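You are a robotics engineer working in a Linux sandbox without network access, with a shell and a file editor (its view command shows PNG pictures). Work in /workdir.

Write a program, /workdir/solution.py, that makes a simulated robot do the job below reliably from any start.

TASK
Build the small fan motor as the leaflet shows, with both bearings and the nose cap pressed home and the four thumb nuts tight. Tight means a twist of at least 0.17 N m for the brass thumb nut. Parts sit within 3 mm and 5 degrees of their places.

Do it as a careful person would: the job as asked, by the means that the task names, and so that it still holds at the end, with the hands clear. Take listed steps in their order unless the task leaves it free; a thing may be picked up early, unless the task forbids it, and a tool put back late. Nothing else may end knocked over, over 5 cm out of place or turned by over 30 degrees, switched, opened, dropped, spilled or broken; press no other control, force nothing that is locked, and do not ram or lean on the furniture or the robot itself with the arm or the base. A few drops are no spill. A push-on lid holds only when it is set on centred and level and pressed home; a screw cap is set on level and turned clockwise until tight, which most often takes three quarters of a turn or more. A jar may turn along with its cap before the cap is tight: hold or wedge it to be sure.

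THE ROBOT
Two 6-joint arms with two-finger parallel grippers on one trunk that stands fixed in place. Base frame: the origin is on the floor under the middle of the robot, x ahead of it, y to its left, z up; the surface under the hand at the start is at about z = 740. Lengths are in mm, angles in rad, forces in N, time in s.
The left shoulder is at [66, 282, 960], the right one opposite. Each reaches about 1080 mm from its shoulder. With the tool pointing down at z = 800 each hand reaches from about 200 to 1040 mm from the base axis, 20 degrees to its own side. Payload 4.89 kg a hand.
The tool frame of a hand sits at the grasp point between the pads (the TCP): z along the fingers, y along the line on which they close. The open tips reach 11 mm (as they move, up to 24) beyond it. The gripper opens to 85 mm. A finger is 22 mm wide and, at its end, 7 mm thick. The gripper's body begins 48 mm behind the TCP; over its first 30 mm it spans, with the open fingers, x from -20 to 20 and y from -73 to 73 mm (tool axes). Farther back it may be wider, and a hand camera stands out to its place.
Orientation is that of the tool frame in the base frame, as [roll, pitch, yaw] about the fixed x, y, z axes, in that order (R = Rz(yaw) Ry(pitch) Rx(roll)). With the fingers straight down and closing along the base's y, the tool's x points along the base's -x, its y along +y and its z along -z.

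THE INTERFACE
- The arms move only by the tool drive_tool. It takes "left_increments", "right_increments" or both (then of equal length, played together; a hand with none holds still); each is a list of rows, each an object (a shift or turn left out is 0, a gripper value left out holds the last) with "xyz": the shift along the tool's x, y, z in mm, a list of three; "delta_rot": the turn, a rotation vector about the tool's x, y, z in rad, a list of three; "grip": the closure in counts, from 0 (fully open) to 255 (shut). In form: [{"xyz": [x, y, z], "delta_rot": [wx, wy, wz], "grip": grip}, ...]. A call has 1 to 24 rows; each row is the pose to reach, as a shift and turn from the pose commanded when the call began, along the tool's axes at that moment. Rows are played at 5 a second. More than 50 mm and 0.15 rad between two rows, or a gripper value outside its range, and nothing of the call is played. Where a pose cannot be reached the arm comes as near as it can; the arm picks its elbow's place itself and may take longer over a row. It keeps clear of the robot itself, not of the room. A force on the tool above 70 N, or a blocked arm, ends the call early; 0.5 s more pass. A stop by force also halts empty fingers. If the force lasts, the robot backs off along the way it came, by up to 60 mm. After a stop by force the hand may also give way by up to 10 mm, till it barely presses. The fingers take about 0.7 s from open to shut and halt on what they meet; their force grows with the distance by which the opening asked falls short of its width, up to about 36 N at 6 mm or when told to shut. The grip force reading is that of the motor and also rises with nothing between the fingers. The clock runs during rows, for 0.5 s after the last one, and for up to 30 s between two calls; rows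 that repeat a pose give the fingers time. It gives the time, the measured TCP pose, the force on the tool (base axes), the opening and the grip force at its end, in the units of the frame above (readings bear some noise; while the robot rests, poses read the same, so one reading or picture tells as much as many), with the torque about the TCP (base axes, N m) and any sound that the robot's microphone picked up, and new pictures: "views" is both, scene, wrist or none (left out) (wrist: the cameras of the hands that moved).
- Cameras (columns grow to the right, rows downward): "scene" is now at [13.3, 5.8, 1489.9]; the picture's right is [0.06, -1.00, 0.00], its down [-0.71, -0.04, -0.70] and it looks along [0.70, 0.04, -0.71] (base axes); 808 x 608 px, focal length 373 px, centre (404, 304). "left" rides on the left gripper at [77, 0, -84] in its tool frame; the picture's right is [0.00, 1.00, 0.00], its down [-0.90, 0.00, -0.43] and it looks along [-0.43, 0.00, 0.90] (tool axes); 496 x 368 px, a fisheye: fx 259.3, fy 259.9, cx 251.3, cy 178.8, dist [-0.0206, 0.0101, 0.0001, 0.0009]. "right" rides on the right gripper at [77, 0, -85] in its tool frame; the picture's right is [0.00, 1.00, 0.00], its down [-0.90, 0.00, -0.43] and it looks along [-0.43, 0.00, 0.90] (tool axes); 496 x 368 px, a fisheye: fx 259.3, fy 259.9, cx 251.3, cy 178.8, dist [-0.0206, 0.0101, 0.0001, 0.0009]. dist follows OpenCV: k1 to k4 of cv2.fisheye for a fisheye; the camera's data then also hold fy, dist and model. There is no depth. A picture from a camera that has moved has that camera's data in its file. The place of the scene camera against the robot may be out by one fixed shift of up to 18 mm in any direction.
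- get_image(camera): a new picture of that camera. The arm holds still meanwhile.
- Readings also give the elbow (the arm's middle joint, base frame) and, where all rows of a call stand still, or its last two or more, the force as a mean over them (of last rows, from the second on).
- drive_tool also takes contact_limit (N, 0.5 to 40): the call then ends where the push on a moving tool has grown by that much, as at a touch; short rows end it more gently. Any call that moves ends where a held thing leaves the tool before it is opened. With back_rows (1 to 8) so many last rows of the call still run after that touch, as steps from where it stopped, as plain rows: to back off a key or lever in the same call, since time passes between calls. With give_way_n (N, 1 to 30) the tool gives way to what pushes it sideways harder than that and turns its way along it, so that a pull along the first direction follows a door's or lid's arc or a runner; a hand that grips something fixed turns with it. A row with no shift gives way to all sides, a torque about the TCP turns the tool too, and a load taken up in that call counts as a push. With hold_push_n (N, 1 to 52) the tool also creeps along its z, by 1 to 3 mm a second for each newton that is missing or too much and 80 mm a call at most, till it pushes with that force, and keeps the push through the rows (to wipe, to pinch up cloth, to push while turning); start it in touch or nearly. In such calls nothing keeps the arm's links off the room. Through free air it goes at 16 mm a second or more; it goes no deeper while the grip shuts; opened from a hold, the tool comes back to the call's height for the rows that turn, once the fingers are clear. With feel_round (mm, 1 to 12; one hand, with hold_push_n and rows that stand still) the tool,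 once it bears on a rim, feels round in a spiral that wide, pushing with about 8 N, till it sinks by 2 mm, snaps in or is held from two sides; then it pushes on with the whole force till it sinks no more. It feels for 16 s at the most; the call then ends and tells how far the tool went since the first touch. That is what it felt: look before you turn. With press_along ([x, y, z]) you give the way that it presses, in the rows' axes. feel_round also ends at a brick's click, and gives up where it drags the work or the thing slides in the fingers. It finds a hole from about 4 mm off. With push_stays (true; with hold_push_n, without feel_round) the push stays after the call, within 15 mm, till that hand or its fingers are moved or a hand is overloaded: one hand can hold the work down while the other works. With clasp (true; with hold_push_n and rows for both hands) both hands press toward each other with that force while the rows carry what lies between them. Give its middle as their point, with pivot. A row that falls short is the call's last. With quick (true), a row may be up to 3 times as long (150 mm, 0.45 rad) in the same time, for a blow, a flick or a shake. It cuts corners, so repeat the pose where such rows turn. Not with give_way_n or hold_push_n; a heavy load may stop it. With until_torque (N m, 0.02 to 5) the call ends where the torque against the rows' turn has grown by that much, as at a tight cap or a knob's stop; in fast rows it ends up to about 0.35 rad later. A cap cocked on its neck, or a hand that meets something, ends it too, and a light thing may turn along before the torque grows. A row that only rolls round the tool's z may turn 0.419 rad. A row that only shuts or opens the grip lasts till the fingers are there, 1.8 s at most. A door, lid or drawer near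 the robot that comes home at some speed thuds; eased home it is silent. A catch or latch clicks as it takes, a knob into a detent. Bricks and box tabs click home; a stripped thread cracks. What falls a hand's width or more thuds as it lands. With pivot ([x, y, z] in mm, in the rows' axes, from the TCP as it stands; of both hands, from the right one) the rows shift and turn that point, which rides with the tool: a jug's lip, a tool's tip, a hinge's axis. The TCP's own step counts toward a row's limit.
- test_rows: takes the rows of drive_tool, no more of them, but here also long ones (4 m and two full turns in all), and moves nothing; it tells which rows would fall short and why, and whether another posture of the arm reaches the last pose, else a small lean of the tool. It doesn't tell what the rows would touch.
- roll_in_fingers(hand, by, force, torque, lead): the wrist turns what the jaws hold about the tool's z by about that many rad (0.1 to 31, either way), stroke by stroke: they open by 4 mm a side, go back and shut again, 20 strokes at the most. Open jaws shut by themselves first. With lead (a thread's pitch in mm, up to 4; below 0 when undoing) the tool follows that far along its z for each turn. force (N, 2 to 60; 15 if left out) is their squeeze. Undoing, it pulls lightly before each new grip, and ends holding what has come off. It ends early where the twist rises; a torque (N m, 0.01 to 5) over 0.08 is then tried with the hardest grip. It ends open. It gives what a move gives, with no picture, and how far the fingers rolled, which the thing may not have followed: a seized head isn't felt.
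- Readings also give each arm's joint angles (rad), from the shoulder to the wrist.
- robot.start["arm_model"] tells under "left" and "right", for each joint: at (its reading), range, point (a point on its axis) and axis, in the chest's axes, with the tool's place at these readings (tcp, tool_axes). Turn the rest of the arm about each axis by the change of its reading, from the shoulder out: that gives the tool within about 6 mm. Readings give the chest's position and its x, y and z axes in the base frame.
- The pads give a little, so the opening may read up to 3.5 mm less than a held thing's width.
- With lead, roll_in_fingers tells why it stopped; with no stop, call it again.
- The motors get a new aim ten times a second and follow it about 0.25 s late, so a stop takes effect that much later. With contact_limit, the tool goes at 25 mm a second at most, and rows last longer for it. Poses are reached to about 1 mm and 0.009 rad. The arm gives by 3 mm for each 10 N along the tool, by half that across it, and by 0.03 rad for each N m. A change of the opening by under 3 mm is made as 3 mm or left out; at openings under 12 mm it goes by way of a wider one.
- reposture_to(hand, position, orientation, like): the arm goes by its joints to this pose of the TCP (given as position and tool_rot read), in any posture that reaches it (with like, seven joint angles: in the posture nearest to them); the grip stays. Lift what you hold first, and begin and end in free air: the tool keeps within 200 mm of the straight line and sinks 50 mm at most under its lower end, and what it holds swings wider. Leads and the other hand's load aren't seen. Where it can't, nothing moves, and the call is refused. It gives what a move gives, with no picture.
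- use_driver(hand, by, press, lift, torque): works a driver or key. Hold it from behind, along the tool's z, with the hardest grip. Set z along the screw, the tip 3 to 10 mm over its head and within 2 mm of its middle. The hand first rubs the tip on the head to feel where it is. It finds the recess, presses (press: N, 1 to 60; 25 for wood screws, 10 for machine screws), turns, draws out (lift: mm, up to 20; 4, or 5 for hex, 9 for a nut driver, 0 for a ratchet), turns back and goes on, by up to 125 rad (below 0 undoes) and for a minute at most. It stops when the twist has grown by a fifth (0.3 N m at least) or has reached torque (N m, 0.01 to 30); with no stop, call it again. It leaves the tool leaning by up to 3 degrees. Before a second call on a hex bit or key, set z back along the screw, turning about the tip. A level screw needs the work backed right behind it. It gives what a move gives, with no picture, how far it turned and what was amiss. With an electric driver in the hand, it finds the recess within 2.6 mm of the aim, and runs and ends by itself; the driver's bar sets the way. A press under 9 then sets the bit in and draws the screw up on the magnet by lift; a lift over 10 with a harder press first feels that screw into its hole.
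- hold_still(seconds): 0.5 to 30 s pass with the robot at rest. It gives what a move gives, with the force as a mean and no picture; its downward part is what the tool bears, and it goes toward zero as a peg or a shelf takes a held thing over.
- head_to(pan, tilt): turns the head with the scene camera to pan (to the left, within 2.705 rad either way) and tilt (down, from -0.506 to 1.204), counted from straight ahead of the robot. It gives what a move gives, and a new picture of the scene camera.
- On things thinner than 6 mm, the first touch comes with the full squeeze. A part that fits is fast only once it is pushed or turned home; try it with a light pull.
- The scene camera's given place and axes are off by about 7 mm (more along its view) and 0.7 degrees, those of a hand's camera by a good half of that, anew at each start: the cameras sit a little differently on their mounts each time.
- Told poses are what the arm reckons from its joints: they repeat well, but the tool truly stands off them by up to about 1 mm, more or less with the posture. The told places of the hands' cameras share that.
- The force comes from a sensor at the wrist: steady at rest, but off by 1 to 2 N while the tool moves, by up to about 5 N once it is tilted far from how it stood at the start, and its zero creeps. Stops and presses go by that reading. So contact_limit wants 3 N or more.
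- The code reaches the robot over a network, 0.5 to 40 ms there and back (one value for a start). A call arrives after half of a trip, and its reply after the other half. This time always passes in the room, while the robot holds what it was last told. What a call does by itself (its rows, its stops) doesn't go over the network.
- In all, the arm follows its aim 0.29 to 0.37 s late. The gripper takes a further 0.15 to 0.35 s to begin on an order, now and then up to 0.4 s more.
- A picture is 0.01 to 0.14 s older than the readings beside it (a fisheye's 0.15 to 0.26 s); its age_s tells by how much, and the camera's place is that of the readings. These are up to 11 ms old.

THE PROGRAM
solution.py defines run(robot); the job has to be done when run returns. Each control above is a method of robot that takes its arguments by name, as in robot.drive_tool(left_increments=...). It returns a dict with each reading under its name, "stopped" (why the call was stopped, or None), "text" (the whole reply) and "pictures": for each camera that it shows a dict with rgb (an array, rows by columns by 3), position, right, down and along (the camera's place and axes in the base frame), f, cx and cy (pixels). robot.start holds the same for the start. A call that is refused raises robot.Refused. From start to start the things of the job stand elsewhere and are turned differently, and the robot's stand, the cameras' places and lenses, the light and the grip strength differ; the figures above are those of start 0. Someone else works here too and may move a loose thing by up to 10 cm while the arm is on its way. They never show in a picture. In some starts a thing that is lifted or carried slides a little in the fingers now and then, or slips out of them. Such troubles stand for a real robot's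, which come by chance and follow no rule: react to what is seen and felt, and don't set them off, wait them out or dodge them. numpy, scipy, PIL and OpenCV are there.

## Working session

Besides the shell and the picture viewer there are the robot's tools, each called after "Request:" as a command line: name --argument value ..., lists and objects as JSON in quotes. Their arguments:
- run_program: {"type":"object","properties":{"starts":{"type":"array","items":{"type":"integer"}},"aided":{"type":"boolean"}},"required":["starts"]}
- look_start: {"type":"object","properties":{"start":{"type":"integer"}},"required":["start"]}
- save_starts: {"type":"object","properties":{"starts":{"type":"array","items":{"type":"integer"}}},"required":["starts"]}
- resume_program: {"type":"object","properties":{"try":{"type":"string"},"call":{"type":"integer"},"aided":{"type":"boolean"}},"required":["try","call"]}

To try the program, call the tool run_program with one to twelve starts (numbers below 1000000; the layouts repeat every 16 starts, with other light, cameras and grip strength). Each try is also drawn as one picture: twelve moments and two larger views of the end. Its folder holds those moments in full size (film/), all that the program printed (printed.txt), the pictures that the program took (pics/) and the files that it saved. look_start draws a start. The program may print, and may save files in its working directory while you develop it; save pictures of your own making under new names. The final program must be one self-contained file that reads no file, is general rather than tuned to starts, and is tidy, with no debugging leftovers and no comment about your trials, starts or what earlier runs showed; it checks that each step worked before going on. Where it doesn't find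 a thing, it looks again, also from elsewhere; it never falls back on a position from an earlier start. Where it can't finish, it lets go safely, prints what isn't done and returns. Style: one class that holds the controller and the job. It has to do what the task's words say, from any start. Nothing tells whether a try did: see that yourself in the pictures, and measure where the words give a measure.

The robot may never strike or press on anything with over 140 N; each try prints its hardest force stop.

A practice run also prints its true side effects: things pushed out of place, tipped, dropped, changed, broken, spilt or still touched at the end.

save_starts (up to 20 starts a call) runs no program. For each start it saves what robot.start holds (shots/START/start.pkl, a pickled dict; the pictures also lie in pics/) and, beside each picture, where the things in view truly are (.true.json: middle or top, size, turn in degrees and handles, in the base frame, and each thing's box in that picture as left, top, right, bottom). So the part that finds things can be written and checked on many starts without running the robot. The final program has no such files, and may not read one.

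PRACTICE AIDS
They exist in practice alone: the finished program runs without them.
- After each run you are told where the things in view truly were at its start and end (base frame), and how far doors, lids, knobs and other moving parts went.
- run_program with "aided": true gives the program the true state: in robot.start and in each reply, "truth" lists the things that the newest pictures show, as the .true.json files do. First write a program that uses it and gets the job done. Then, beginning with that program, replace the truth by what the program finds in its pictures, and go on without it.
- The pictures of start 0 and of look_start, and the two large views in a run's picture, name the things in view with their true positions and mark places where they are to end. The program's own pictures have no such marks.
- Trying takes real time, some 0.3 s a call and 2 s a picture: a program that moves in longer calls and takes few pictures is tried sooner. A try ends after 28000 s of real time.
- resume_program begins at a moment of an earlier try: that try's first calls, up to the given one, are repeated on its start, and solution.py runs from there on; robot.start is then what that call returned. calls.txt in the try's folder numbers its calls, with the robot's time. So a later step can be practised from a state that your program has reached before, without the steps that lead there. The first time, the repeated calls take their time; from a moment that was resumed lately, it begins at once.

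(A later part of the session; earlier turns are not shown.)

```bash
cd /workdir; ls; wc -l src/*
```

```text
build.py
dev
f.sh
m0.png
m1.png
mont.py
pics
runs
shots
solution.py
src
start0
tr.py
  106 src/a_head.py
   58 src/b_cam.py
  199 src/c_shapes.py
   99 src/d_parts.py
  262 src/e_find.py
  123 src/f_grip.py
  805 src/g_job.py
 1652 total
```

```bash
cd /workdir; cat src/e_find.py
```

```text
def tones(rgb):
    """Logarithms of brightness, red over green and green over blue."""
    red, green, blue = np.moveaxis(np.log(rgb + 8), -1, 0)
    return np.stack([green, red - green, green - blue], axis=-1)


def likeness(shades, colour):
    low, high = np.float32(COLOURS[colour])
    beyond = np.maximum(0, np.maximum(low - shades, shades - high)) / np.float32([0.3, 0.04, 0.06])
    return np.exp(-(beyond ** 2).sum(axis=-1))


def greenness(rgb):
    rgb = rgb.astype(np.float32) + 4
    return np.log(rgb[..., 1] / np.maximum(rgb[..., 0], rgb[..., 2]))


def largest_patch(mask):
    """The mask's largest connected piece; small gaps are bridged."""
    _, labels = cv2.connectedComponents(cv2.morphologyEx(mask.astype(np.uint8), cv2.MORPH_CLOSE, np.ones((5, 5))))
    return mask & (labels == np.bincount(labels[mask], minlength=1).argmax())


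def oddness(view):
    """How far each pixel's colour is from that of its surroundings."""
    around = cv2.medianBlur(view.rgb.astype(np.uint8), 45).astype(np.float32)
    return np.linalg.norm((tones(view.rgb) - tones(around)) * np.float32([1, 3, 2]), axis=2)


def gather(views, images, points, slant=0.9):
    """What each view's image shows at the points; NaN where it doesn't see them, or only at a slant."""
    layers = []
    for view, image in zip(views, images):
        pixels = project(view, points)
        layer = sample(image, pixels)
        layer[(sample(view.free, pixels) < 1) | (unit(view.origin - points)[..., 2] < np.cos(slant))] = np.nan
        layers.append(layer)
    return np.array(layers)


def ranked(layers, share):
    """The value that this share of the seeing layers lies under; zero where fewer than two see."""
    count = np.isfinite(layers).sum(axis=0)
    index = np.maximum(np.ceil(share * count).astype(int) - 1, 0)
    return np.where(count > 1, np.take_along_axis(np.sort(layers, axis=0), index[None], 0)[0], 0).astype(np.float32)


def colour_map(views, colour, points, share=0.5, slant=0.9):
    return ranked(gather(views, [likeness(tones(view.rgb) - view.wood, colour) for view in views], points, slant), share)


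def grid(centre, half, step, z=0.0):
    x, y = np.meshgrid(*(c + np.arange(-(h // step), h // step + 1) * step for c, h in zip(centre, half)), indexing="ij")
    return np.stack([x, y, np.full_like(x, z, dtype=float)], axis=-1)


NUDGES = grid((0, 0), (1, 1), 1.0).reshape(-1, 3)


def covers(thing, points, margin=0.0):
    """Which points lie over or under the thing's slab."""
    return (np.abs(to_own(thing, points)[..., :2]) - margin < thing.shape.slab[:2]).all(axis=-1)


def ground(board, points, margin=0.0):
    """The height of the table, the board or a slab that lies on it under the points."""
    level = np.where(covers(board, points, margin), BOARD_Z, TABLE_Z)
    for slab in board.slabs:
        level = np.where(covers(slab, points, margin), BOARD_Z + slab.shape.height, level)
    return level


def stands(thing):
    return thing.axes[2, 2] > 0.999 or (KINDS[thing.name].two_ended and thing.axes[2, 2] < -0.999)


def low_point(thing):
    """How far the thing reaches below its middle."""
    shape, (x, y, z) = thing.shape, thing.axes[2]
    radius, height = shape.profile.T
    depth = (radius * np.hypot(x, y) + (shape.height / 2 - height) * z).max()
    if shape.slab:
        depth = max(depth, shape.slab[0] * (abs(x) + abs(y)) + (shape.height / 2 - shape.slab[3]) * z)
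    return depth


def edge_ways(board, xy, margin):
    """Outward directions of the board's edges that pass within the margin of xy."""
    own = to_own(board, np.r_[xy[:2], 0.0])[:2]
    beyond = np.abs(own) - board.shape.slab[:2]
    return [board.axes[:, k] * np.sign(own[k]) for k in (0, 1) if abs(beyond[k]) < margin and beyond[1 - k] < margin]


def attitudes(name, board, xy):
    """The ways in which this kind may rest at xy, as axes and whether it leans on the board's edge."""
    part = KINDS[name]
    spins = np.arange(0, np.pi / 2, 0.1) if part.shape.slab else [0.0]
    found = [(turn(UP * spin), False) for spin in spins]
    for tilt, count in part.rests:
        yaws = np.arange(count // (1 + part.two_ended)) * 2 * np.pi / count
        found += [(turn(UP * yaw) @ turn([0, tilt, 0]), False) for yaw in yaws]
    for way in edge_ways(board, xy, part.shape.reach + 8):
        tilts = [0.2] if part.blob else [0.3, 0.6, 0.9, 2.0] + ([] if part.two_ended else [-1.15, -2.8, -2.4])
        found += [(turn(np.cross(UP, way) * tilt) @ turn(UP * spin), True) for tilt in tilts for spin in spins]
    return found


def nearest_views(views, point, count):
    """The views that show the point from nearest by."""
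    showing = [view for view in views if sample(view.free, project(view, point[None]))[0] == 1]
    return sorted(showing, key=lambda view: np.linalg.norm(view.origin - point))[:count]


def settle(thing, views, board):
    """Refines a pose; a thing that turns out to stand or lie straight is set flat on the ground."""
    long = thing.shape.height * np.hypot(*thing.axes[:2, 2]) > 60
    fit(thing, views, np.diag([2, 2, 1.5, 0.1, 0.1, 0.1]), (7, 5) * bool(long) + (3, 2, 2))
    axis = thing.axes[:, 2]
    standing = np.hypot(*axis[:2]) < (0.08 if thing.shape.slab else 0.2)
    lying = abs(axis[2]) < 0.15 and abs(thing.middle[2] - ground(board, thing.middle) - thing.shape.radius) < 3
    if not (standing or lying):
        return fit(thing, views, np.diag([1, 1, 1, 0.1, 0.1, 0.1]), (2, 2))
    thing.axes = turn(np.cross(axis, unit(axis * ([0, 0, 1] if standing else [1, 1, 0])))) @ thing.axes
    thing.middle[2] = ground(board, thing.middle) + low_point(thing)
    return fit(thing, views, np.diag([2, 2, 0, 0, 0, 0.1]), (2, 2))


def merit_of(thing, views, shifts=np.zeros((1, 3))):
    total, length = support(thing, views, shifts)
    return total / (length + 20)


def match(name, xy, span, views, board):
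    """The best pose of this kind with its heart within span of xy, and its merit."""
    shape, heart = KINDS[name].shape, KINDS[name].heart
    shifts = grid((0, 0), (span, span), 1.25).reshape(-1, 3)
    level = ground(board, np.r_[xy[:2], 0.0])
    steps = UP * (ground(board, shifts + np.r_[xy[:2], 0.0]) - level)[:, None]
    trials = []
    for axes, leaning in attitudes(name, board, xy):
        thing = place(shape, [xy[0], xy[1], TABLE_Z if leaning else level], axes)
        thing.middle += np.r_[axes[:2, 2] * (shape.height / 2 - heart), low_point(thing)]
        moves = shifts if leaning else shifts + steps
        merits = merit_of(thing, views, moves)
        thing.middle += moves[merits.argmax()]
        thing.merit = merits.max()
        trials.append(thing)
    trials = sorted(trials, key=lambda thing: -thing.merit)[:2]
    for thing in trials:
        settle(thing, views, board)
        thing.name, thing.merit = name, merit_of(thing, views)[0]
    return max(trials, key=lambda thing: thing.merit)


def colour_fit(thing, views):
    """How well the thing's colour suits its kind, in the two best views, for others may show glare."""
    shape = thing.shape
    rings = [shape.ring(0.72 * shape.radius, z * shape.height)[0] for z in (0.55, 0.7, 0.85)]
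    points = to_base(thing, np.vstack(rings))
    shades = np.array([tones(sample(view.rgb, project(view, points))) - view.wood for view in views])
    return np.sort(likeness(np.median(shades, axis=1), KINDS[thing.name].colour))[-2:].mean()


def fan_axes(fan, views):
    """The fan's axes, turned so that a blade points along their -y."""
    points = np.vstack([fan.shape.ring(radius, 9)[0] for radius in (40, 46, 52)])
    blue = colour_map(views, "blue", to_base(fan, points))
    blade = np.angle((blue * np.exp(5j * np.arctan2(points[:, 1], points[:, 0]))).sum()) / 5
    return fan.axes @ turn(UP * wrap(blade + np.pi / 2 - 0.015, 2 * np.pi / 5))


def identify(names, xy, span, views, board):
    """Whichever of these kinds best explains what lies at xy; colour counts in its merit."""
    things = [match(name, xy, span, views, board) for name in names]
    for thing in things:
        if not KINDS[thing.name].blob:
            thing.merit *= 0.2 + 0.8 * colour_fit(thing, views)
        if thing.name == "fan":
            thing.axes = fan_axes(thing, views)
    return max(things, key=lambda thing: thing.merit)


def cloud(things):
    return np.vstack([np.zeros((0, 3))] + [to_base(thing, thing.shape.bulk.skin) for thing in things])


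def gap_to(thing, point):
    """How far a point lies from the thing's axis, seen from above."""
    half = max(thing.shape.height - thing.shape.bulk.reach, 0) / 2
    along = np.clip((point - thing.middle) @ thing.axes[:, 2], -half, half)
    return np.linalg.norm((point - thing.middle - along * thing.axes[:, 2])[:2])


def detect(kinds, views, board, points, allowed, known):
    """Parts of these kinds that the views show on a 2 mm grid of ground points, clear of known things."""
    def vacant(point, radius=0.0):
        return all(gap_to(thing, point) > 0.85 * (thing.shape.bulk.reach + radius) + 2 for thing in known + found)

    def collect(names, heat, floor, cells, span, least):
        best = (heat == maximum_filter(heat, cells)) & (heat > floor) & allowed
        places = [point for point in points[best][np.argsort(-heat[best])] if vacant(point)]
        guesses = []
        for point in places[:8 if KINDS[names[0]].blob else 200]:
            near = nearest_views(views, point, 4)
            if len(near) > 1:
                guesses.append(identify(names, point, span, near, board))
        for thing in sorted(guesses, key=lambda thing: -thing.merit):
            perched = not stands(thing) and covers(board.slabs[0], thing.middle, 3)
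            if thing.merit > least + 0.15 * perched and vacant(thing.middle, min(thing.shape.radius, 9)):
                found.append(thing)

    found, small = [], [name for name in kinds if not KINDS[name].blob]
    for name, part in KINDS.items():
        if name in kinds and part.blob:
            height, size = part.blob
            heat = colour_map(views, part.colour, points + UP * height) * allowed
            collect([name], cv2.GaussianBlur(heat, (0, 0), size / 2), 0.2, 25, 14, 0.36)
    heat = ranked(gather(views, [oddness(view) for view in views], points + UP * 8), 0.35)
    heat = cv2.GaussianBlur(heat, (0, 0), 1.8) - cv2.medianBlur(np.uint8(np.clip(100 * heat, 0, 255)), 25) / 100
    collect(small, heat, 0.12, 9, 9, 0.25)
    return found


def green_places(picture):
    """Where the scene camera sees green patches at the base's height, the largest first."""
    green = greenness(cv2.GaussianBlur(picture["rgb"], (0, 0), 1.0)) > 0.05
    _, _, stats, centres = cv2.connectedComponentsWithStats(cv2.morphologyEx(np.uint8(green), cv2.MORPH_CLOSE, np.ones((5, 5))))
    centres = (centres[1:] - [picture["cx"], picture["cy"]])[np.argsort(-stats[1:, cv2.CC_STAT_AREA])] / picture["f"]
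    along = centres @ [picture["right"], picture["down"]] + picture["along"]
    places = picture["position"] + along * (BOARD_Z + 10 - picture["position"][2]) / along[:, 2:]
    return [point for point in places if 400 < point[0] < 1100 and abs(point[1]) < 500]


def guess_base(views, near):
    """The base as the square round the largest green patch near a place, or None."""
    points = grid(near[:2], (170, 170), 2.0, BOARD_Z + 10)
    green = largest_patch(ranked(gather(views, [greenness(view.rgb) for view in views], points), 0.6) > 0)
    if green.sum() < 600:
        return None
    centre, _, angle = cv2.minAreaRect(np.float32(points[green][:, :2]))
    return place(BASE, [*centre, BOARD_Z + 5], turn(UP * wrap(np.radians(angle), np.pi / 2)))


def find_leaflet(views, board):
    """The leaflet that stands behind the board, or None."""
    points = grid(board.middle[:2] + [270, 0], (110, 520), 2.0, TABLE_Z)
    paper = largest_patch(colour_map(views, "grey", points, 0.5, 1.2) > 0.5)
    if paper.sum() < 300:
        return None
    hull = cv2.approxPolyDP(cv2.convexHull(np.float32(points[paper][:, :2])), 5, True)[:, 0]
    runs = np.roll(hull, -1, axis=0) - hull
    foot = runs[:, 1].argmin()
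    axes = turn(UP * np.arctan2(runs[foot, 0], -runs[foot, 1])) @ turn([0, -LEAFLET_SLOPE, 0])
    leaflet = place(LEAFLET, np.r_[hull[foot] + runs[foot] / 2, TABLE_Z] + axes[:, 0] * LEAFLET.slab[0], axes)
    fit(leaflet, views, np.diag([10, 0, 0, 0, 0, 0.05]), (12, 6, 3))
    margin = to_base(leaflet, grid((5 - LEAFLET.slab[0], 0), (0, 500), 2.0)[0])
    white = ranked(gather(views, [likeness(tones(view.rgb) - view.wood, "grey") - 0.5 for view in views], margin, 1.3), 0.5)
    leaflet.middle += leaflet.axes[:, 1] * (2 * np.convolve(white, np.ones(int(LEAFLET.slab[1])), "same").argmax() - 500)
    fit(leaflet, views, np.diag([5, 5, 0, 0, 0.01, 0.02]), (6, 3, 2))
    return leaflet
```

```bash
cd /workdir; cat src/g_job.py | sed -n 1,420p
```

```text
class Setback(Exception):
    """Something went wrong that a new attempt may mend."""


class DeadEnd(Exception):
    """The job cannot go on."""


class MotorBuilder:
    """Drives the two arms, keeps a model of the bench and builds the motor step by step."""

    def __init__(self, robot):
        self.robot, self.state = robot, dict(robot.start)
        self.model = robot.start["arm_model"]
        self.aim = {hand: self.pose(hand) for hand in HANDS}
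        self.mount = {hand: np.zeros(6) for hand in HANDS}
        self.wood, self.base = {}, {}
        self.hand = self.hold = self.board = self.leaflet = None
        self.fixed, self.loose, self.built, self.misses, self.flaws = [], [], [], [], []
        self.survey_shifts = itertools.cycle(((0, 0, 0), (-30, 45, 0), (-15, -45, 0)))

    # Moving the arms

    def command(self, control, **arguments):
        try:
            self.state.update(getattr(self.robot, control)(**arguments))
        except self.robot.Refused as refusal:
            raise Setback(f"a move was refused: {refusal}") from None

    def pose(self, hand):
        axes = Rotation.from_euler("xyz", self.state[hand + "_tool_rot"]).as_matrix()
        return np.array(self.state[hand + "_position"], float), axes

    def joints(self, hand, position, axes):
        """The arm's joint angles at a tool pose, or None if that is out of comfortable reach."""
        frame = np.array(self.state["chest axes"])
        joints = solve_joints(self.model[hand], frame @ (position - self.state["chest position"]), frame @ axes)
        if joints is None or joints[3] < 0.24 or abs(joints[5] - np.pi / 2) > 1.25:
            return None
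        low, high = np.transpose(self.model[hand]["range"])
        return joints if ((joints > low + 0.12) & (joints < high - 0.12) | (low == high)).all() else None

    def eased(self, hand, position, axes):
        """The pose, or one within reach that points a little outward and, failing that, lies nearer."""
        outward = unit((position - [60, SIDE[hand] * 420, 0]) * [1, 1, 0])
        for k in range(60):
            pose = position - outward * 8 * max(k - 10, 0), turn(np.cross(outward, UP) * 0.04 * min(k, 10)) @ axes
            if self.joints(hand, *pose) is not None:
                return pose
        raise Setback("a pose is out of reach")

    def route(self, hand, goals, pace=45.0):
        """Rows of poses from the present aim through the goals; the wrist never turns round the back."""
        start, axes = self.aim[hand]
        wrist = SIDE[hand] * self.state[hand + "_joint angles"][-1]
        rows, yaw = [], wrist + wrap(yaw_of(axes) - wrist)
        tilt = rotvec(turn(-UP * yaw) @ axes @ TOOL_DOWN)
        for end, axes in goals:
            end_yaw = yaw_of(axes)
            end_tilt = rotvec(turn(-UP * end_yaw) @ axes @ TOOL_DOWN)
            count = np.ceil(max(np.linalg.norm(end - start) / pace, (abs(end_yaw - yaw) + np.linalg.norm(end_tilt - tilt)) / 0.14) - 1e-3)
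            for share in np.minimum(np.arange(1, count + 2) / count, 1) if count > 0 else ():
                rows.append((start + (end - start) * share,
                             turn(UP * (yaw + (end_yaw - yaw) * share)) @ turn(tilt + (end_tilt - tilt) * share) @ TOOL_DOWN))
            start, yaw, tilt = end, end_yaw, end_tilt
        return rows or [self.aim[hand]]

    def play(self, routes, opening=None, rest=1, views=None, **options):
        """Plays rows of poses for one hand or both, and tells whether a touch ended them."""
        count = max(map(len, routes.values())) + rest
        routes = {hand: rows + rows[-1:] * (count - len(rows)) for hand, rows in routes.items()}
        grip = {} if opening is None else {"grip": int(round(255 - 3 * min(opening, 85)))}
        for chunk in np.array_split(np.arange(count), -(-count // 24)):
            call = dict(options, **({"views": views} if views and chunk[-1] == count - 1 else {}))
            for hand, rows in routes.items():
                origin, frame = self.aim[hand]
                call[hand + "_increments"] = [dict(grip, xyz=((rows[i][0] - origin) @ frame).tolist(),
                                                   delta_rot=rotvec(frame.T @ rows[i][1]).tolist()) for i in chunk]
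            self.command("drive_tool", **call)
            self.aim.update({hand: rows[chunk[-1]] for hand, rows in routes.items()})
            stopped = self.state["stopped"]
            if stopped: self.say("STOP", stopped[:110], self.pose(hand)[0], self.state[hand + "_ft_force"], self.state[hand + "_opening"])  #DBG
            if stopped or self.lost():
                break
        for hand in routes:
            position, axes = self.pose(hand)
            if stopped or np.abs(position - self.aim[hand][0]).max() > 1.2 or np.abs(rotvec(axes @ self.aim[hand][1].T)).max() > 0.012:
                if not stopped and not options and np.abs(position - self.aim[hand][0]).max() > 3: self.say("OFF AIM", position - self.aim[hand][0])  #DBG
                self.aim[hand] = position, axes
        if self.lost():
            name, self.hold = self.hold.name, None
            raise Setback(f"the {name} slipped out of the fingers")
        if stopped and "left the tool" in stopped:
            reached = np.argmin([np.linalg.norm(row[0] - self.aim[hand][0]) for row in routes[hand]])
            return self.play({hand: rows[reached:] for hand, rows in routes.items()}, opening, 0, views, **options)
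        if stopped and not options:
            raise Setback(f"the arm was stopped: {stopped}")
        return bool(stopped)

    def lost(self):
        return bool(self.hold) and (self.state[self.hand + "_opening"] < self.hold.width - 5
                                    or "left the tool" in (self.state["stopped"] or ""))

    def move(self, *goals, pace=45.0, **options):
        return self.play({self.hand: self.route(self.hand, goals, pace)}, **options)

    def shift(self, by, **options):
        position, axes = self.aim[self.hand]
        return self.move((position + by, axes), **options)

    def rise(self, by, pace=15.0, **options):
        position, axes = self.aim[self.hand]
        self.move(self.eased(self.hand, position + UP * max(by, 0), axes), pace=pace, **options)

    def clear_heights(self, poses):
        """For each pose, the least height of the TCP at which wrist, hand and load are clear over all things."""
        def cells(points):
            return tuple(np.clip(points[:, :2] // 5 + [0, 200], 0, 399).astype(int).T)

        points, tops = self.obstacles(leaflet=False), np.full((400, 400), BOARD_Z + 20)
        np.maximum.at(tops, cells(points), points[:, 2])
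        tops = maximum_filter(tops, 11 if self.hold else 27)
        body = np.vstack([lattice(*box) for box in hand_boxes(self.hold.width if self.hold else 85)]
                         + [cloud([carried(self.hold, np.zeros(3), np.eye(3))]) for _ in range(bool(self.hold))])
        heights = []
        for position, axes in poses:
            wrist = self.wrist(self.hand, self.joints(self.hand, position, axes))[:, None] + lattice([-50] * 3, [50] * 3)
            points = np.vstack([position + body @ axes.T, *wrist])
            heights.append(position[2] + (tops[cells(points)] - points[:, 2]).max() + 12)
        return np.array(heights)

    def fly(self, position, axes, **options):
        """Takes the working hand to a pose. It turns well before the leaflet, and carries slowly and low."""
        hand, (start, frame) = self.hand, self.aim[self.hand]
        front = [self.base[hand].middle[0] + 80, np.inf, np.inf]
        legs = [(np.minimum(start, front), frame), (np.minimum(position, front), axes), (position, axes)]
        poses = [self.eased(hand, *pose) for pose in [(start, frame)] + self.route(hand, legs, 24 if self.hold else 42)]
        needs = maximum_filter(self.clear_heights(poses), 3)
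        needs[[0, -1]] = np.maximum(needs[[0, -1]], [start[2], position[2]])
        way = np.cumsum([0] + [np.linalg.norm((b - a)[:2]) for (a, _), (b, _) in itertools.pairwise(poses)])
        heights = np.maximum((needs - 3 * abs(way - way[:, None])).max(axis=1), min(start[2], position[2]))
        vias = [self.eased(hand, np.r_[point[:2], height], turned) for (point, turned), height in zip(poses, heights)]
        self.say("fly", heights.round()[::max(len(heights) // 6, 1)], len(heights)) if self.hold else None  #DBG
        self.move(*vias, (position, axes), pace=30 if self.hold else 48, **options)

    def park_pose(self, hand):
        return np.array([500, SIDE[hand] * 470, 990.0]), tool_axes(0)

    def use(self, hand):
        """Makes this the working hand, or neither; the one that worked before goes to the side."""
        if self.hand and self.hand != hand:
            self.fly(*self.park_pose(self.hand), opening=85)
        self.hand = hand

    # The model of the bench

    def seat(self, hand, step, foot):
        """A step's part in its place on the base as this hand sees it, with its foot at that height."""
        base, shape = self.base[hand], KINDS[step.name].shape
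        middle = base.middle + base.axes @ [*step.spot, 0]
        thing = place(shape, [*middle[:2], foot + shape.height / 2], base.axes)
        thing.name = step.name
        return thing

    def stack(self, hand):
        """The base's seat and studs and the parts that are built in."""
        base = self.base[hand]
        return [place(shape, base.middle + base.axes @ [*spot, BASE_TOP + shape.height / 2 - base.middle[2]])
                for shape, spot in [(SEAT, (0, 0))] + [(STUD, stud) for stud in STUDS]] + \
            [self.seat(hand, step, step.home) for step in self.built]

    def obstacles(self, but=None, leaflet=True):
        hand = self.hand or HANDS[0]
        loose = [thing for thing in self.loose if thing is not but and thing.merit > SURE]
        return cloud([self.base[hand], *self.stack(hand), *self.fixed, *loose] + [self.leaflet] * bool(leaflet and self.leaflet))

    def wrist(self, hand, joints):
        """Points along the middle of the arm's last links."""
        links = chain(self.model[hand], joints)[3] @ self.state["chest axes"] + self.state["chest position"]
        return np.array([(links[3] + 2 * links[4]) / 3, links[4], links[5]])

    def room(self, hand, position, axes, opening, points):
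        """The gap between hand or wrist and the points; below zero out of reach. The joint angles come with it."""
        joints = self.joints(hand, position, axes)
        if joints is None:
            return -1.0, None
        wrist = np.vstack([self.wrist(hand, joints), position - 242 * axes[:, 2]])
        body = corners(hand_boxes(opening)[8:]).reshape(-1, 3) @ axes.T + position
        wrist_gap = min(np.linalg.norm(points - point, axis=1).min() for point in wrist)
        return min(hand_gap(points, position, axes, opening), wrist_gap - 65, wrist[:, 2].min() - BOARD_Z - 65,
                   body[:, 2].min() - BOARD_Z), joints

    # Looking

    def view(self, hand):
        view = make_view(self.state["pictures"][hand], self.mount[hand])
        mask_hand(view, *self.pose(hand), self.state[hand + "_opening"])
        view.wood = self.wood.get(hand)
        self.keep(view, hand)  #DBG
        return view

    def look_from(self, position, axes, **options):
        self.fly(position, axes, views="wrist", **options)
        return self.view(self.hand)

    def look_at(self, point, yaws):
        """Views of a point from close by, one for each yaw that leaves room for the hand."""
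        points, views = self.obstacles(), []
        for yaw in yaws:
            for height, lean in itertools.product((75, 105, 140, 180), (0, 0.25, 0.5)):
                axes = tool_axes(yaw, lean)
                position = point - height * axes[:, 2]
                if self.room(self.hand, position, axes, 85, points)[0] > 15:
                    views.append(self.look_from(position, axes, opening=85))
                    break
        return views

    def overhead(self, hand, x, y, lean=0.0, z=1015.0):
        """The tool's pose that has its camera high over a place."""
        axes = tool_axes(0, lean)
        return self.eased(hand, np.array([x, y, z]) - axes @ CAMERA_IN_TOOL, axes)

    def views_over(self, hand, near):
        """Two high views of a place, from its left and its right."""
        views = []
        for side in (80, -80):
            pose = self.overhead(hand, near[0] - 85, near[1] + SIDE[hand] * side, z=1060 + 60 * bool(self.hold))
            self.play({hand: self.route(hand, [pose])}, views="wrist")
            views.append(self.view(hand))
        return views

    def calibrate(self, hand, places):
        """Finds the base, and from views all round it the error in this hand's camera mount."""
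        for near in places:
            views = self.views_over(hand, near)
            base = guess_base(views, near)
            if base is None:
                continue
            for yaw in (-2.2, -1.1, 0.0, 1.1, 2.2):
                axes = tool_axes(yaw)
                pose = self.eased(hand, np.r_[base.middle[:2], 925] - 30 * axes[:, 0], axes)
                self.play({hand: self.route(hand, [pose])}, views="wrist")
                views.append(self.view(hand))
            fit(base, views, np.diag([10, 10, 0, 0, 0, 0.1]), (16, 12, 8, 4), 2)
            base.shape = BARE_BASE
            share = fit(base, views, np.diag([3, 3, 0, 0, 0, 0.03]), (3, 2, 2), 2)
            self.say("calibrate", hand, base.middle, rotvec(base.axes)[2] * 1000, views[0].mount, share)  #DBG
            if share > 0.65:
                base.shape = BASE
                self.hand, self.base[hand], self.mount[hand] = hand, base, views[0].mount
                return self.use(None)
        raise Setback("the green base was not found")

    def survey(self):
        """Looks over the whole bench with both hands and lists the loose parts."""
        self.use(None)
        x, y, _ = self.base["left"].middle + next(self.survey_shifts)
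        seen = {hand: [] for hand in HANDS}
        for row, (ahead, lean) in enumerate(((-170, -0.15), (-70, -0.15), (-10, 0.1), (45, 0.2))):
            for across in (420, 260, 100)[::(-1) ** row]:
                self.play({hand: self.route(hand, [self.overhead(hand, x + ahead, y + across - shift, lean)])
                           for hand, shift in zip(HANDS, (0, 520))}, opening=85, views="wrist")
                for hand in HANDS:
                    seen[hand].append(self.view(hand))
        self.play({hand: self.route(hand, [self.park_pose(hand)]) for hand in HANDS})
        views = seen["left"] + seen["right"]
        self.board = self.board or place(BOARD, [x - 10, y, (TABLE_Z + BOARD_Z) / 2], self.base["left"].axes)
        fit(self.board, views, np.diag([20, 20, 0, 0, 0, 0.05]), (12, 6, 3, 2))
        self.fixed = [place(shape, to_base(self.board, np.array([*spot, BOARD.height + shape.height / 2])), self.board.axes)
                      for shape, *spot in FIXTURES]
        self.board.slabs = [self.fixed[0], self.base["left"]]
        for hand in HANDS:
            wood = gather(seen[hand], [tones(view.rgb) for view in seen[hand]], grid(self.board.middle, (140, 370), 10.0, BOARD_Z), 0.7)
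            self.wood[hand] = np.nanmedian(wood.reshape(-1, 3), axis=0)
            for view in seen[hand]:
                view.wood = self.wood[hand]
        self.leaflet = find_leaflet(views, self.board) or self.leaflet
        self.add_parts(views, self.board.middle + [25, 0, 0], (230, 530))

    def add_parts(self, views, centre, half):
        """Brings the list of loose parts up to date for a rectangle that the views show."""
        def stays(thing):
            near = nearest_views(views, thing.middle, 4)
            if len(near) < 3 or (np.abs(thing.middle - centre)[:2] > half).any():
                return True
            return thing.merit > SURE and merit_of(thing, near, NUDGES).max() > 0.3

        self.loose = [thing for thing in self.loose if thing.name in self.needed() and stays(thing)]
        points = grid(centre, half, 2.0)
        points[..., 2] = ground(self.board, points)
        allowed = to_own(self.board, points)[..., 0] > -205
        if self.leaflet:
            own = to_own(self.leaflet, points)
            allowed &= (own[..., 2] > 4) | (abs(own[..., 1]) > LEAFLET.slab[1] + 5)
        found = detect(self.needed(), views, self.board, points, allowed, self.loose + self.stack("left"))
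        for thing in found: self.tell("found", thing)  #DBG
        self.loose += found

    def search(self, near):
        """Looks anew at the surroundings of a place, where a part may have been moved or has fallen."""
        x, y = min(near[0], self.base[self.hand].middle[0] + 85), near[1]
        spots = ((-120, 70, -0.1), (-120, -70, -0.1), (-40, -70, 0.15), (-40, 70, 0.15))
        views = [self.look_from(*self.overhead(self.hand, x + a, y + b, lean), opening=85) for a, b, lean in spots]
        self.add_parts(views, near, (140, 140))

    def forget(self, thing):
        self.loose = [other for other in self.loose if other is not thing]

    def needed(self):
        return Counter(step.name for step in STEPS[len(self.built):])

    def lacking(self, merit=SURE):
        """The kinds of which fewer are known to lie about than are still needed."""
        return self.needed() - Counter(thing.name for thing in self.loose if thing.merit > merit)

    def follow_base(self, view):
        """Measures the base again, for it lies loose; it is looked for if it isn't where it was."""
        hand, old = self.hand, self.base[self.hand]
        for thing in self.stack(hand)[5:] + ([carried(self.hold, *self.pose(hand))] if self.hold else []):
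            hide(view, cloud([thing])[::7])
        base, far = (place(BASE, old.middle, old.axes) for _ in range(2))
        share = fit(base, [view], np.diag([1.5, 1.5, 0, 0, 0, 0.01]), (5, 3, 2, 2))
        far_share = fit(far, [view], np.diag([8, 8, 0, 0, 0, 0.1]), (24, 16, 12, 8, 4, 2, 2))
        if far_share > share + 0.04:
            self.say("FAR BASE", share, far_share)  #DBG
            base, share = far, far_share
        self.say("base", base.middle - old.middle, rotvec(base.axes @ old.axes.T)[2] * 1000, share)  #DBG
        if share < 0.4:
            self.rise(40)
            views = self.views_over(hand, old.middle)
            base = guess_base(views, old.middle)
            if base is None or fit(base, views, np.diag([10, 10, 0, 0, 0, 0.1]), (12, 8, 4, 2, 2)) < 0.3:
                raise Setback("the base is not to be seen")
            self.say("BASE REFOUND", base.middle - old.middle)  #DBG
        shift, spin = base.middle - old.middle, rotvec(base.axes @ old.axes.T)
        moved = np.linalg.norm(shift) + 44 * abs(spin[2]) > 1.5
        for thing in self.base.values() if moved else [old]:
            weight = 1.0 if moved else 0.65
            thing.middle, thing.axes = thing.middle + weight * shift, turn(weight * spin) @ thing.axes
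        return share >= 0.4

    # Taking a part up and setting it down

    def plan_grip(self, thing, hands, fitters):
        """The best way to take a part: straight from above by a hand that can build it in, or else so as to set it down anew."""
        points, options = self.obstacles(but=thing), []
        for axes, hand in itertools.product(grip_axes(thing), hands):
            hold = hold_on(thing, thing.middle, axes)
            lean, upright, tipping = resting_lean(hold)
            direct = stands(thing) and axes[2, 2] < -0.999 and hand in fitters
            if tipping < 1:
                cost = 100 * (not direct) + 100 * (not upright) + 1.5 * abs(yaw_of(axes)) \
                    + 6 * abs(lean_of(axes)) + 6 * abs(lean) + 40 * tipping + 30 * abs(axes[2, 1]) - 0.02 * SIDE[hand] * thing.middle[1]
                options.append(SimpleNamespace(hand=hand, axes=axes, direct=direct, cost=cost, width=hold.width))
        best = None
        for grip in sorted(options, key=lambda grip: grip.cost):
            if best and grip.cost > best.cost:
                break
            if self.joints(grip.hand, thing.middle + UP * (thing.shape.height / 2 + 20) - 24 * grip.axes[:, 2], grip.axes) is None:
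                continue
            for slack in (18, 9):
                opening = min(grip.width + slack, 85)
                position, worth = grip_place(thing, grip.axes, opening, self.board)
                gap, joints = self.room(grip.hand, position, grip.axes, opening, points)
                hover = position + UP * max(thing.middle[2] + low_point(thing) - position[2] + 42, 30)
                gap = min(gap, self.room(grip.hand, hover, grip.axes, opening, points)[0])
                if worth > 2.5 and gap > 1.5:
                    cost = grip.cost + 4 * max(9 - gap, 0) + 20 * max(0.6 - joints[3], 0) + 3 * max(7 - worth, 0) + 18 - slack
                    if best is None or cost < best.cost:
                        best = SimpleNamespace(**dict(vars(grip), cost=cost, opening=opening, position=position, hover=hover))
                        best.info = (gap, worth, joints[3])  #DBG
                    if gap > 7:
                        break
        return best

    def plan_push(self, thing):
        """A stroke of the shut fingers that pushes a part out to where there is more room, or None."""
        points, own = self.obstacles(but=thing), cloud([thing]) - thing.middle
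        foot = thing.middle[2] - low_point(thing)
        walls, strokes = cKDTree(points[points[:, 2] > foot + 3, :2]), []
        for way in turn(UP * np.arange(24)[:, None] * np.pi / 12)[:, :, 0]:
            path = thing.middle + way * np.linspace(0, PUSH, 8)[:, None]
            gaps = walls.query((path[:, None] + own)[..., :2])[0].min(axis=1)
            level = ground(self.board, path).max() < foot + 3 and to_own(self.board, path[-1])[0] > -140
            if level and gaps.min() > min(gaps[0] - 0.5, 2):
                strokes.append((gaps[-1], way))
        leans, asides, yaws = (0, -0.3, 0.3, -0.6), (0, 5, -5), np.linspace(-2.25, 2.25, 13)
        for (_, way), lean, aside, yaw in itertools.product(sorted(strokes, key=lambda s: -s[0]), leans, asides, yaws):
            axes = tool_axes(yaw, lean)
            tips = finger_ends(0) @ axes.T
            start = thing.middle + way * ((own @ way).min() - (tips @ way).max() - 3) + aside * np.cross(UP, way)
            start[2] = ground(self.board, start + tips, 2).max() + 2.5 - tips[:, 2].min()
            stops = [start, start + way * PUSH / 2, start + way * PUSH, start + UP * 40]
            if start[2] + tips[:, 2].min() < thing.middle[2] + 2 and all(hand_gap(points, p, axes, 0) > 2 for p in stops):
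                for hand in HANDS:
                    if all(self.room(hand, stop, axes, 0, points)[0] > 2 for stop in stops):
                        return SimpleNamespace(hand=hand, axes=axes, start=start, end=stops[2])
        return None

    def push_clear(self, thing):
        """Pushes a part out of a corner in which it cannot be gripped, and looks where it has got to."""
        push = self.plan_push(thing)
        if push is None:
            return self.misses.append(thing.middle)
        self.say("PUSH", push.hand, push.start, push.end, yaw_of(push.axes), lean_of(push.axes))  #DBG
        self.use(push.hand)
        self.fly(push.start + UP * 40, push.axes, opening=0, rest=3)
        if not self.move((push.start, push.axes), pace=5, contact_limit=4):
            self.move((push.end, push.axes), pace=4, contact_limit=4)
        self.rise(45)
        self.forget(thing)
        return self.search(push.end)

    def choose(self, name):
        """The loose part of this kind that is surest to be there; the bench is surveyed anew if none is."""
        def trust(thing):
            return thing.merit * 0.7 ** sum(np.linalg.norm((thing.middle - miss)[:2]) < 12 for miss in self.misses)
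```

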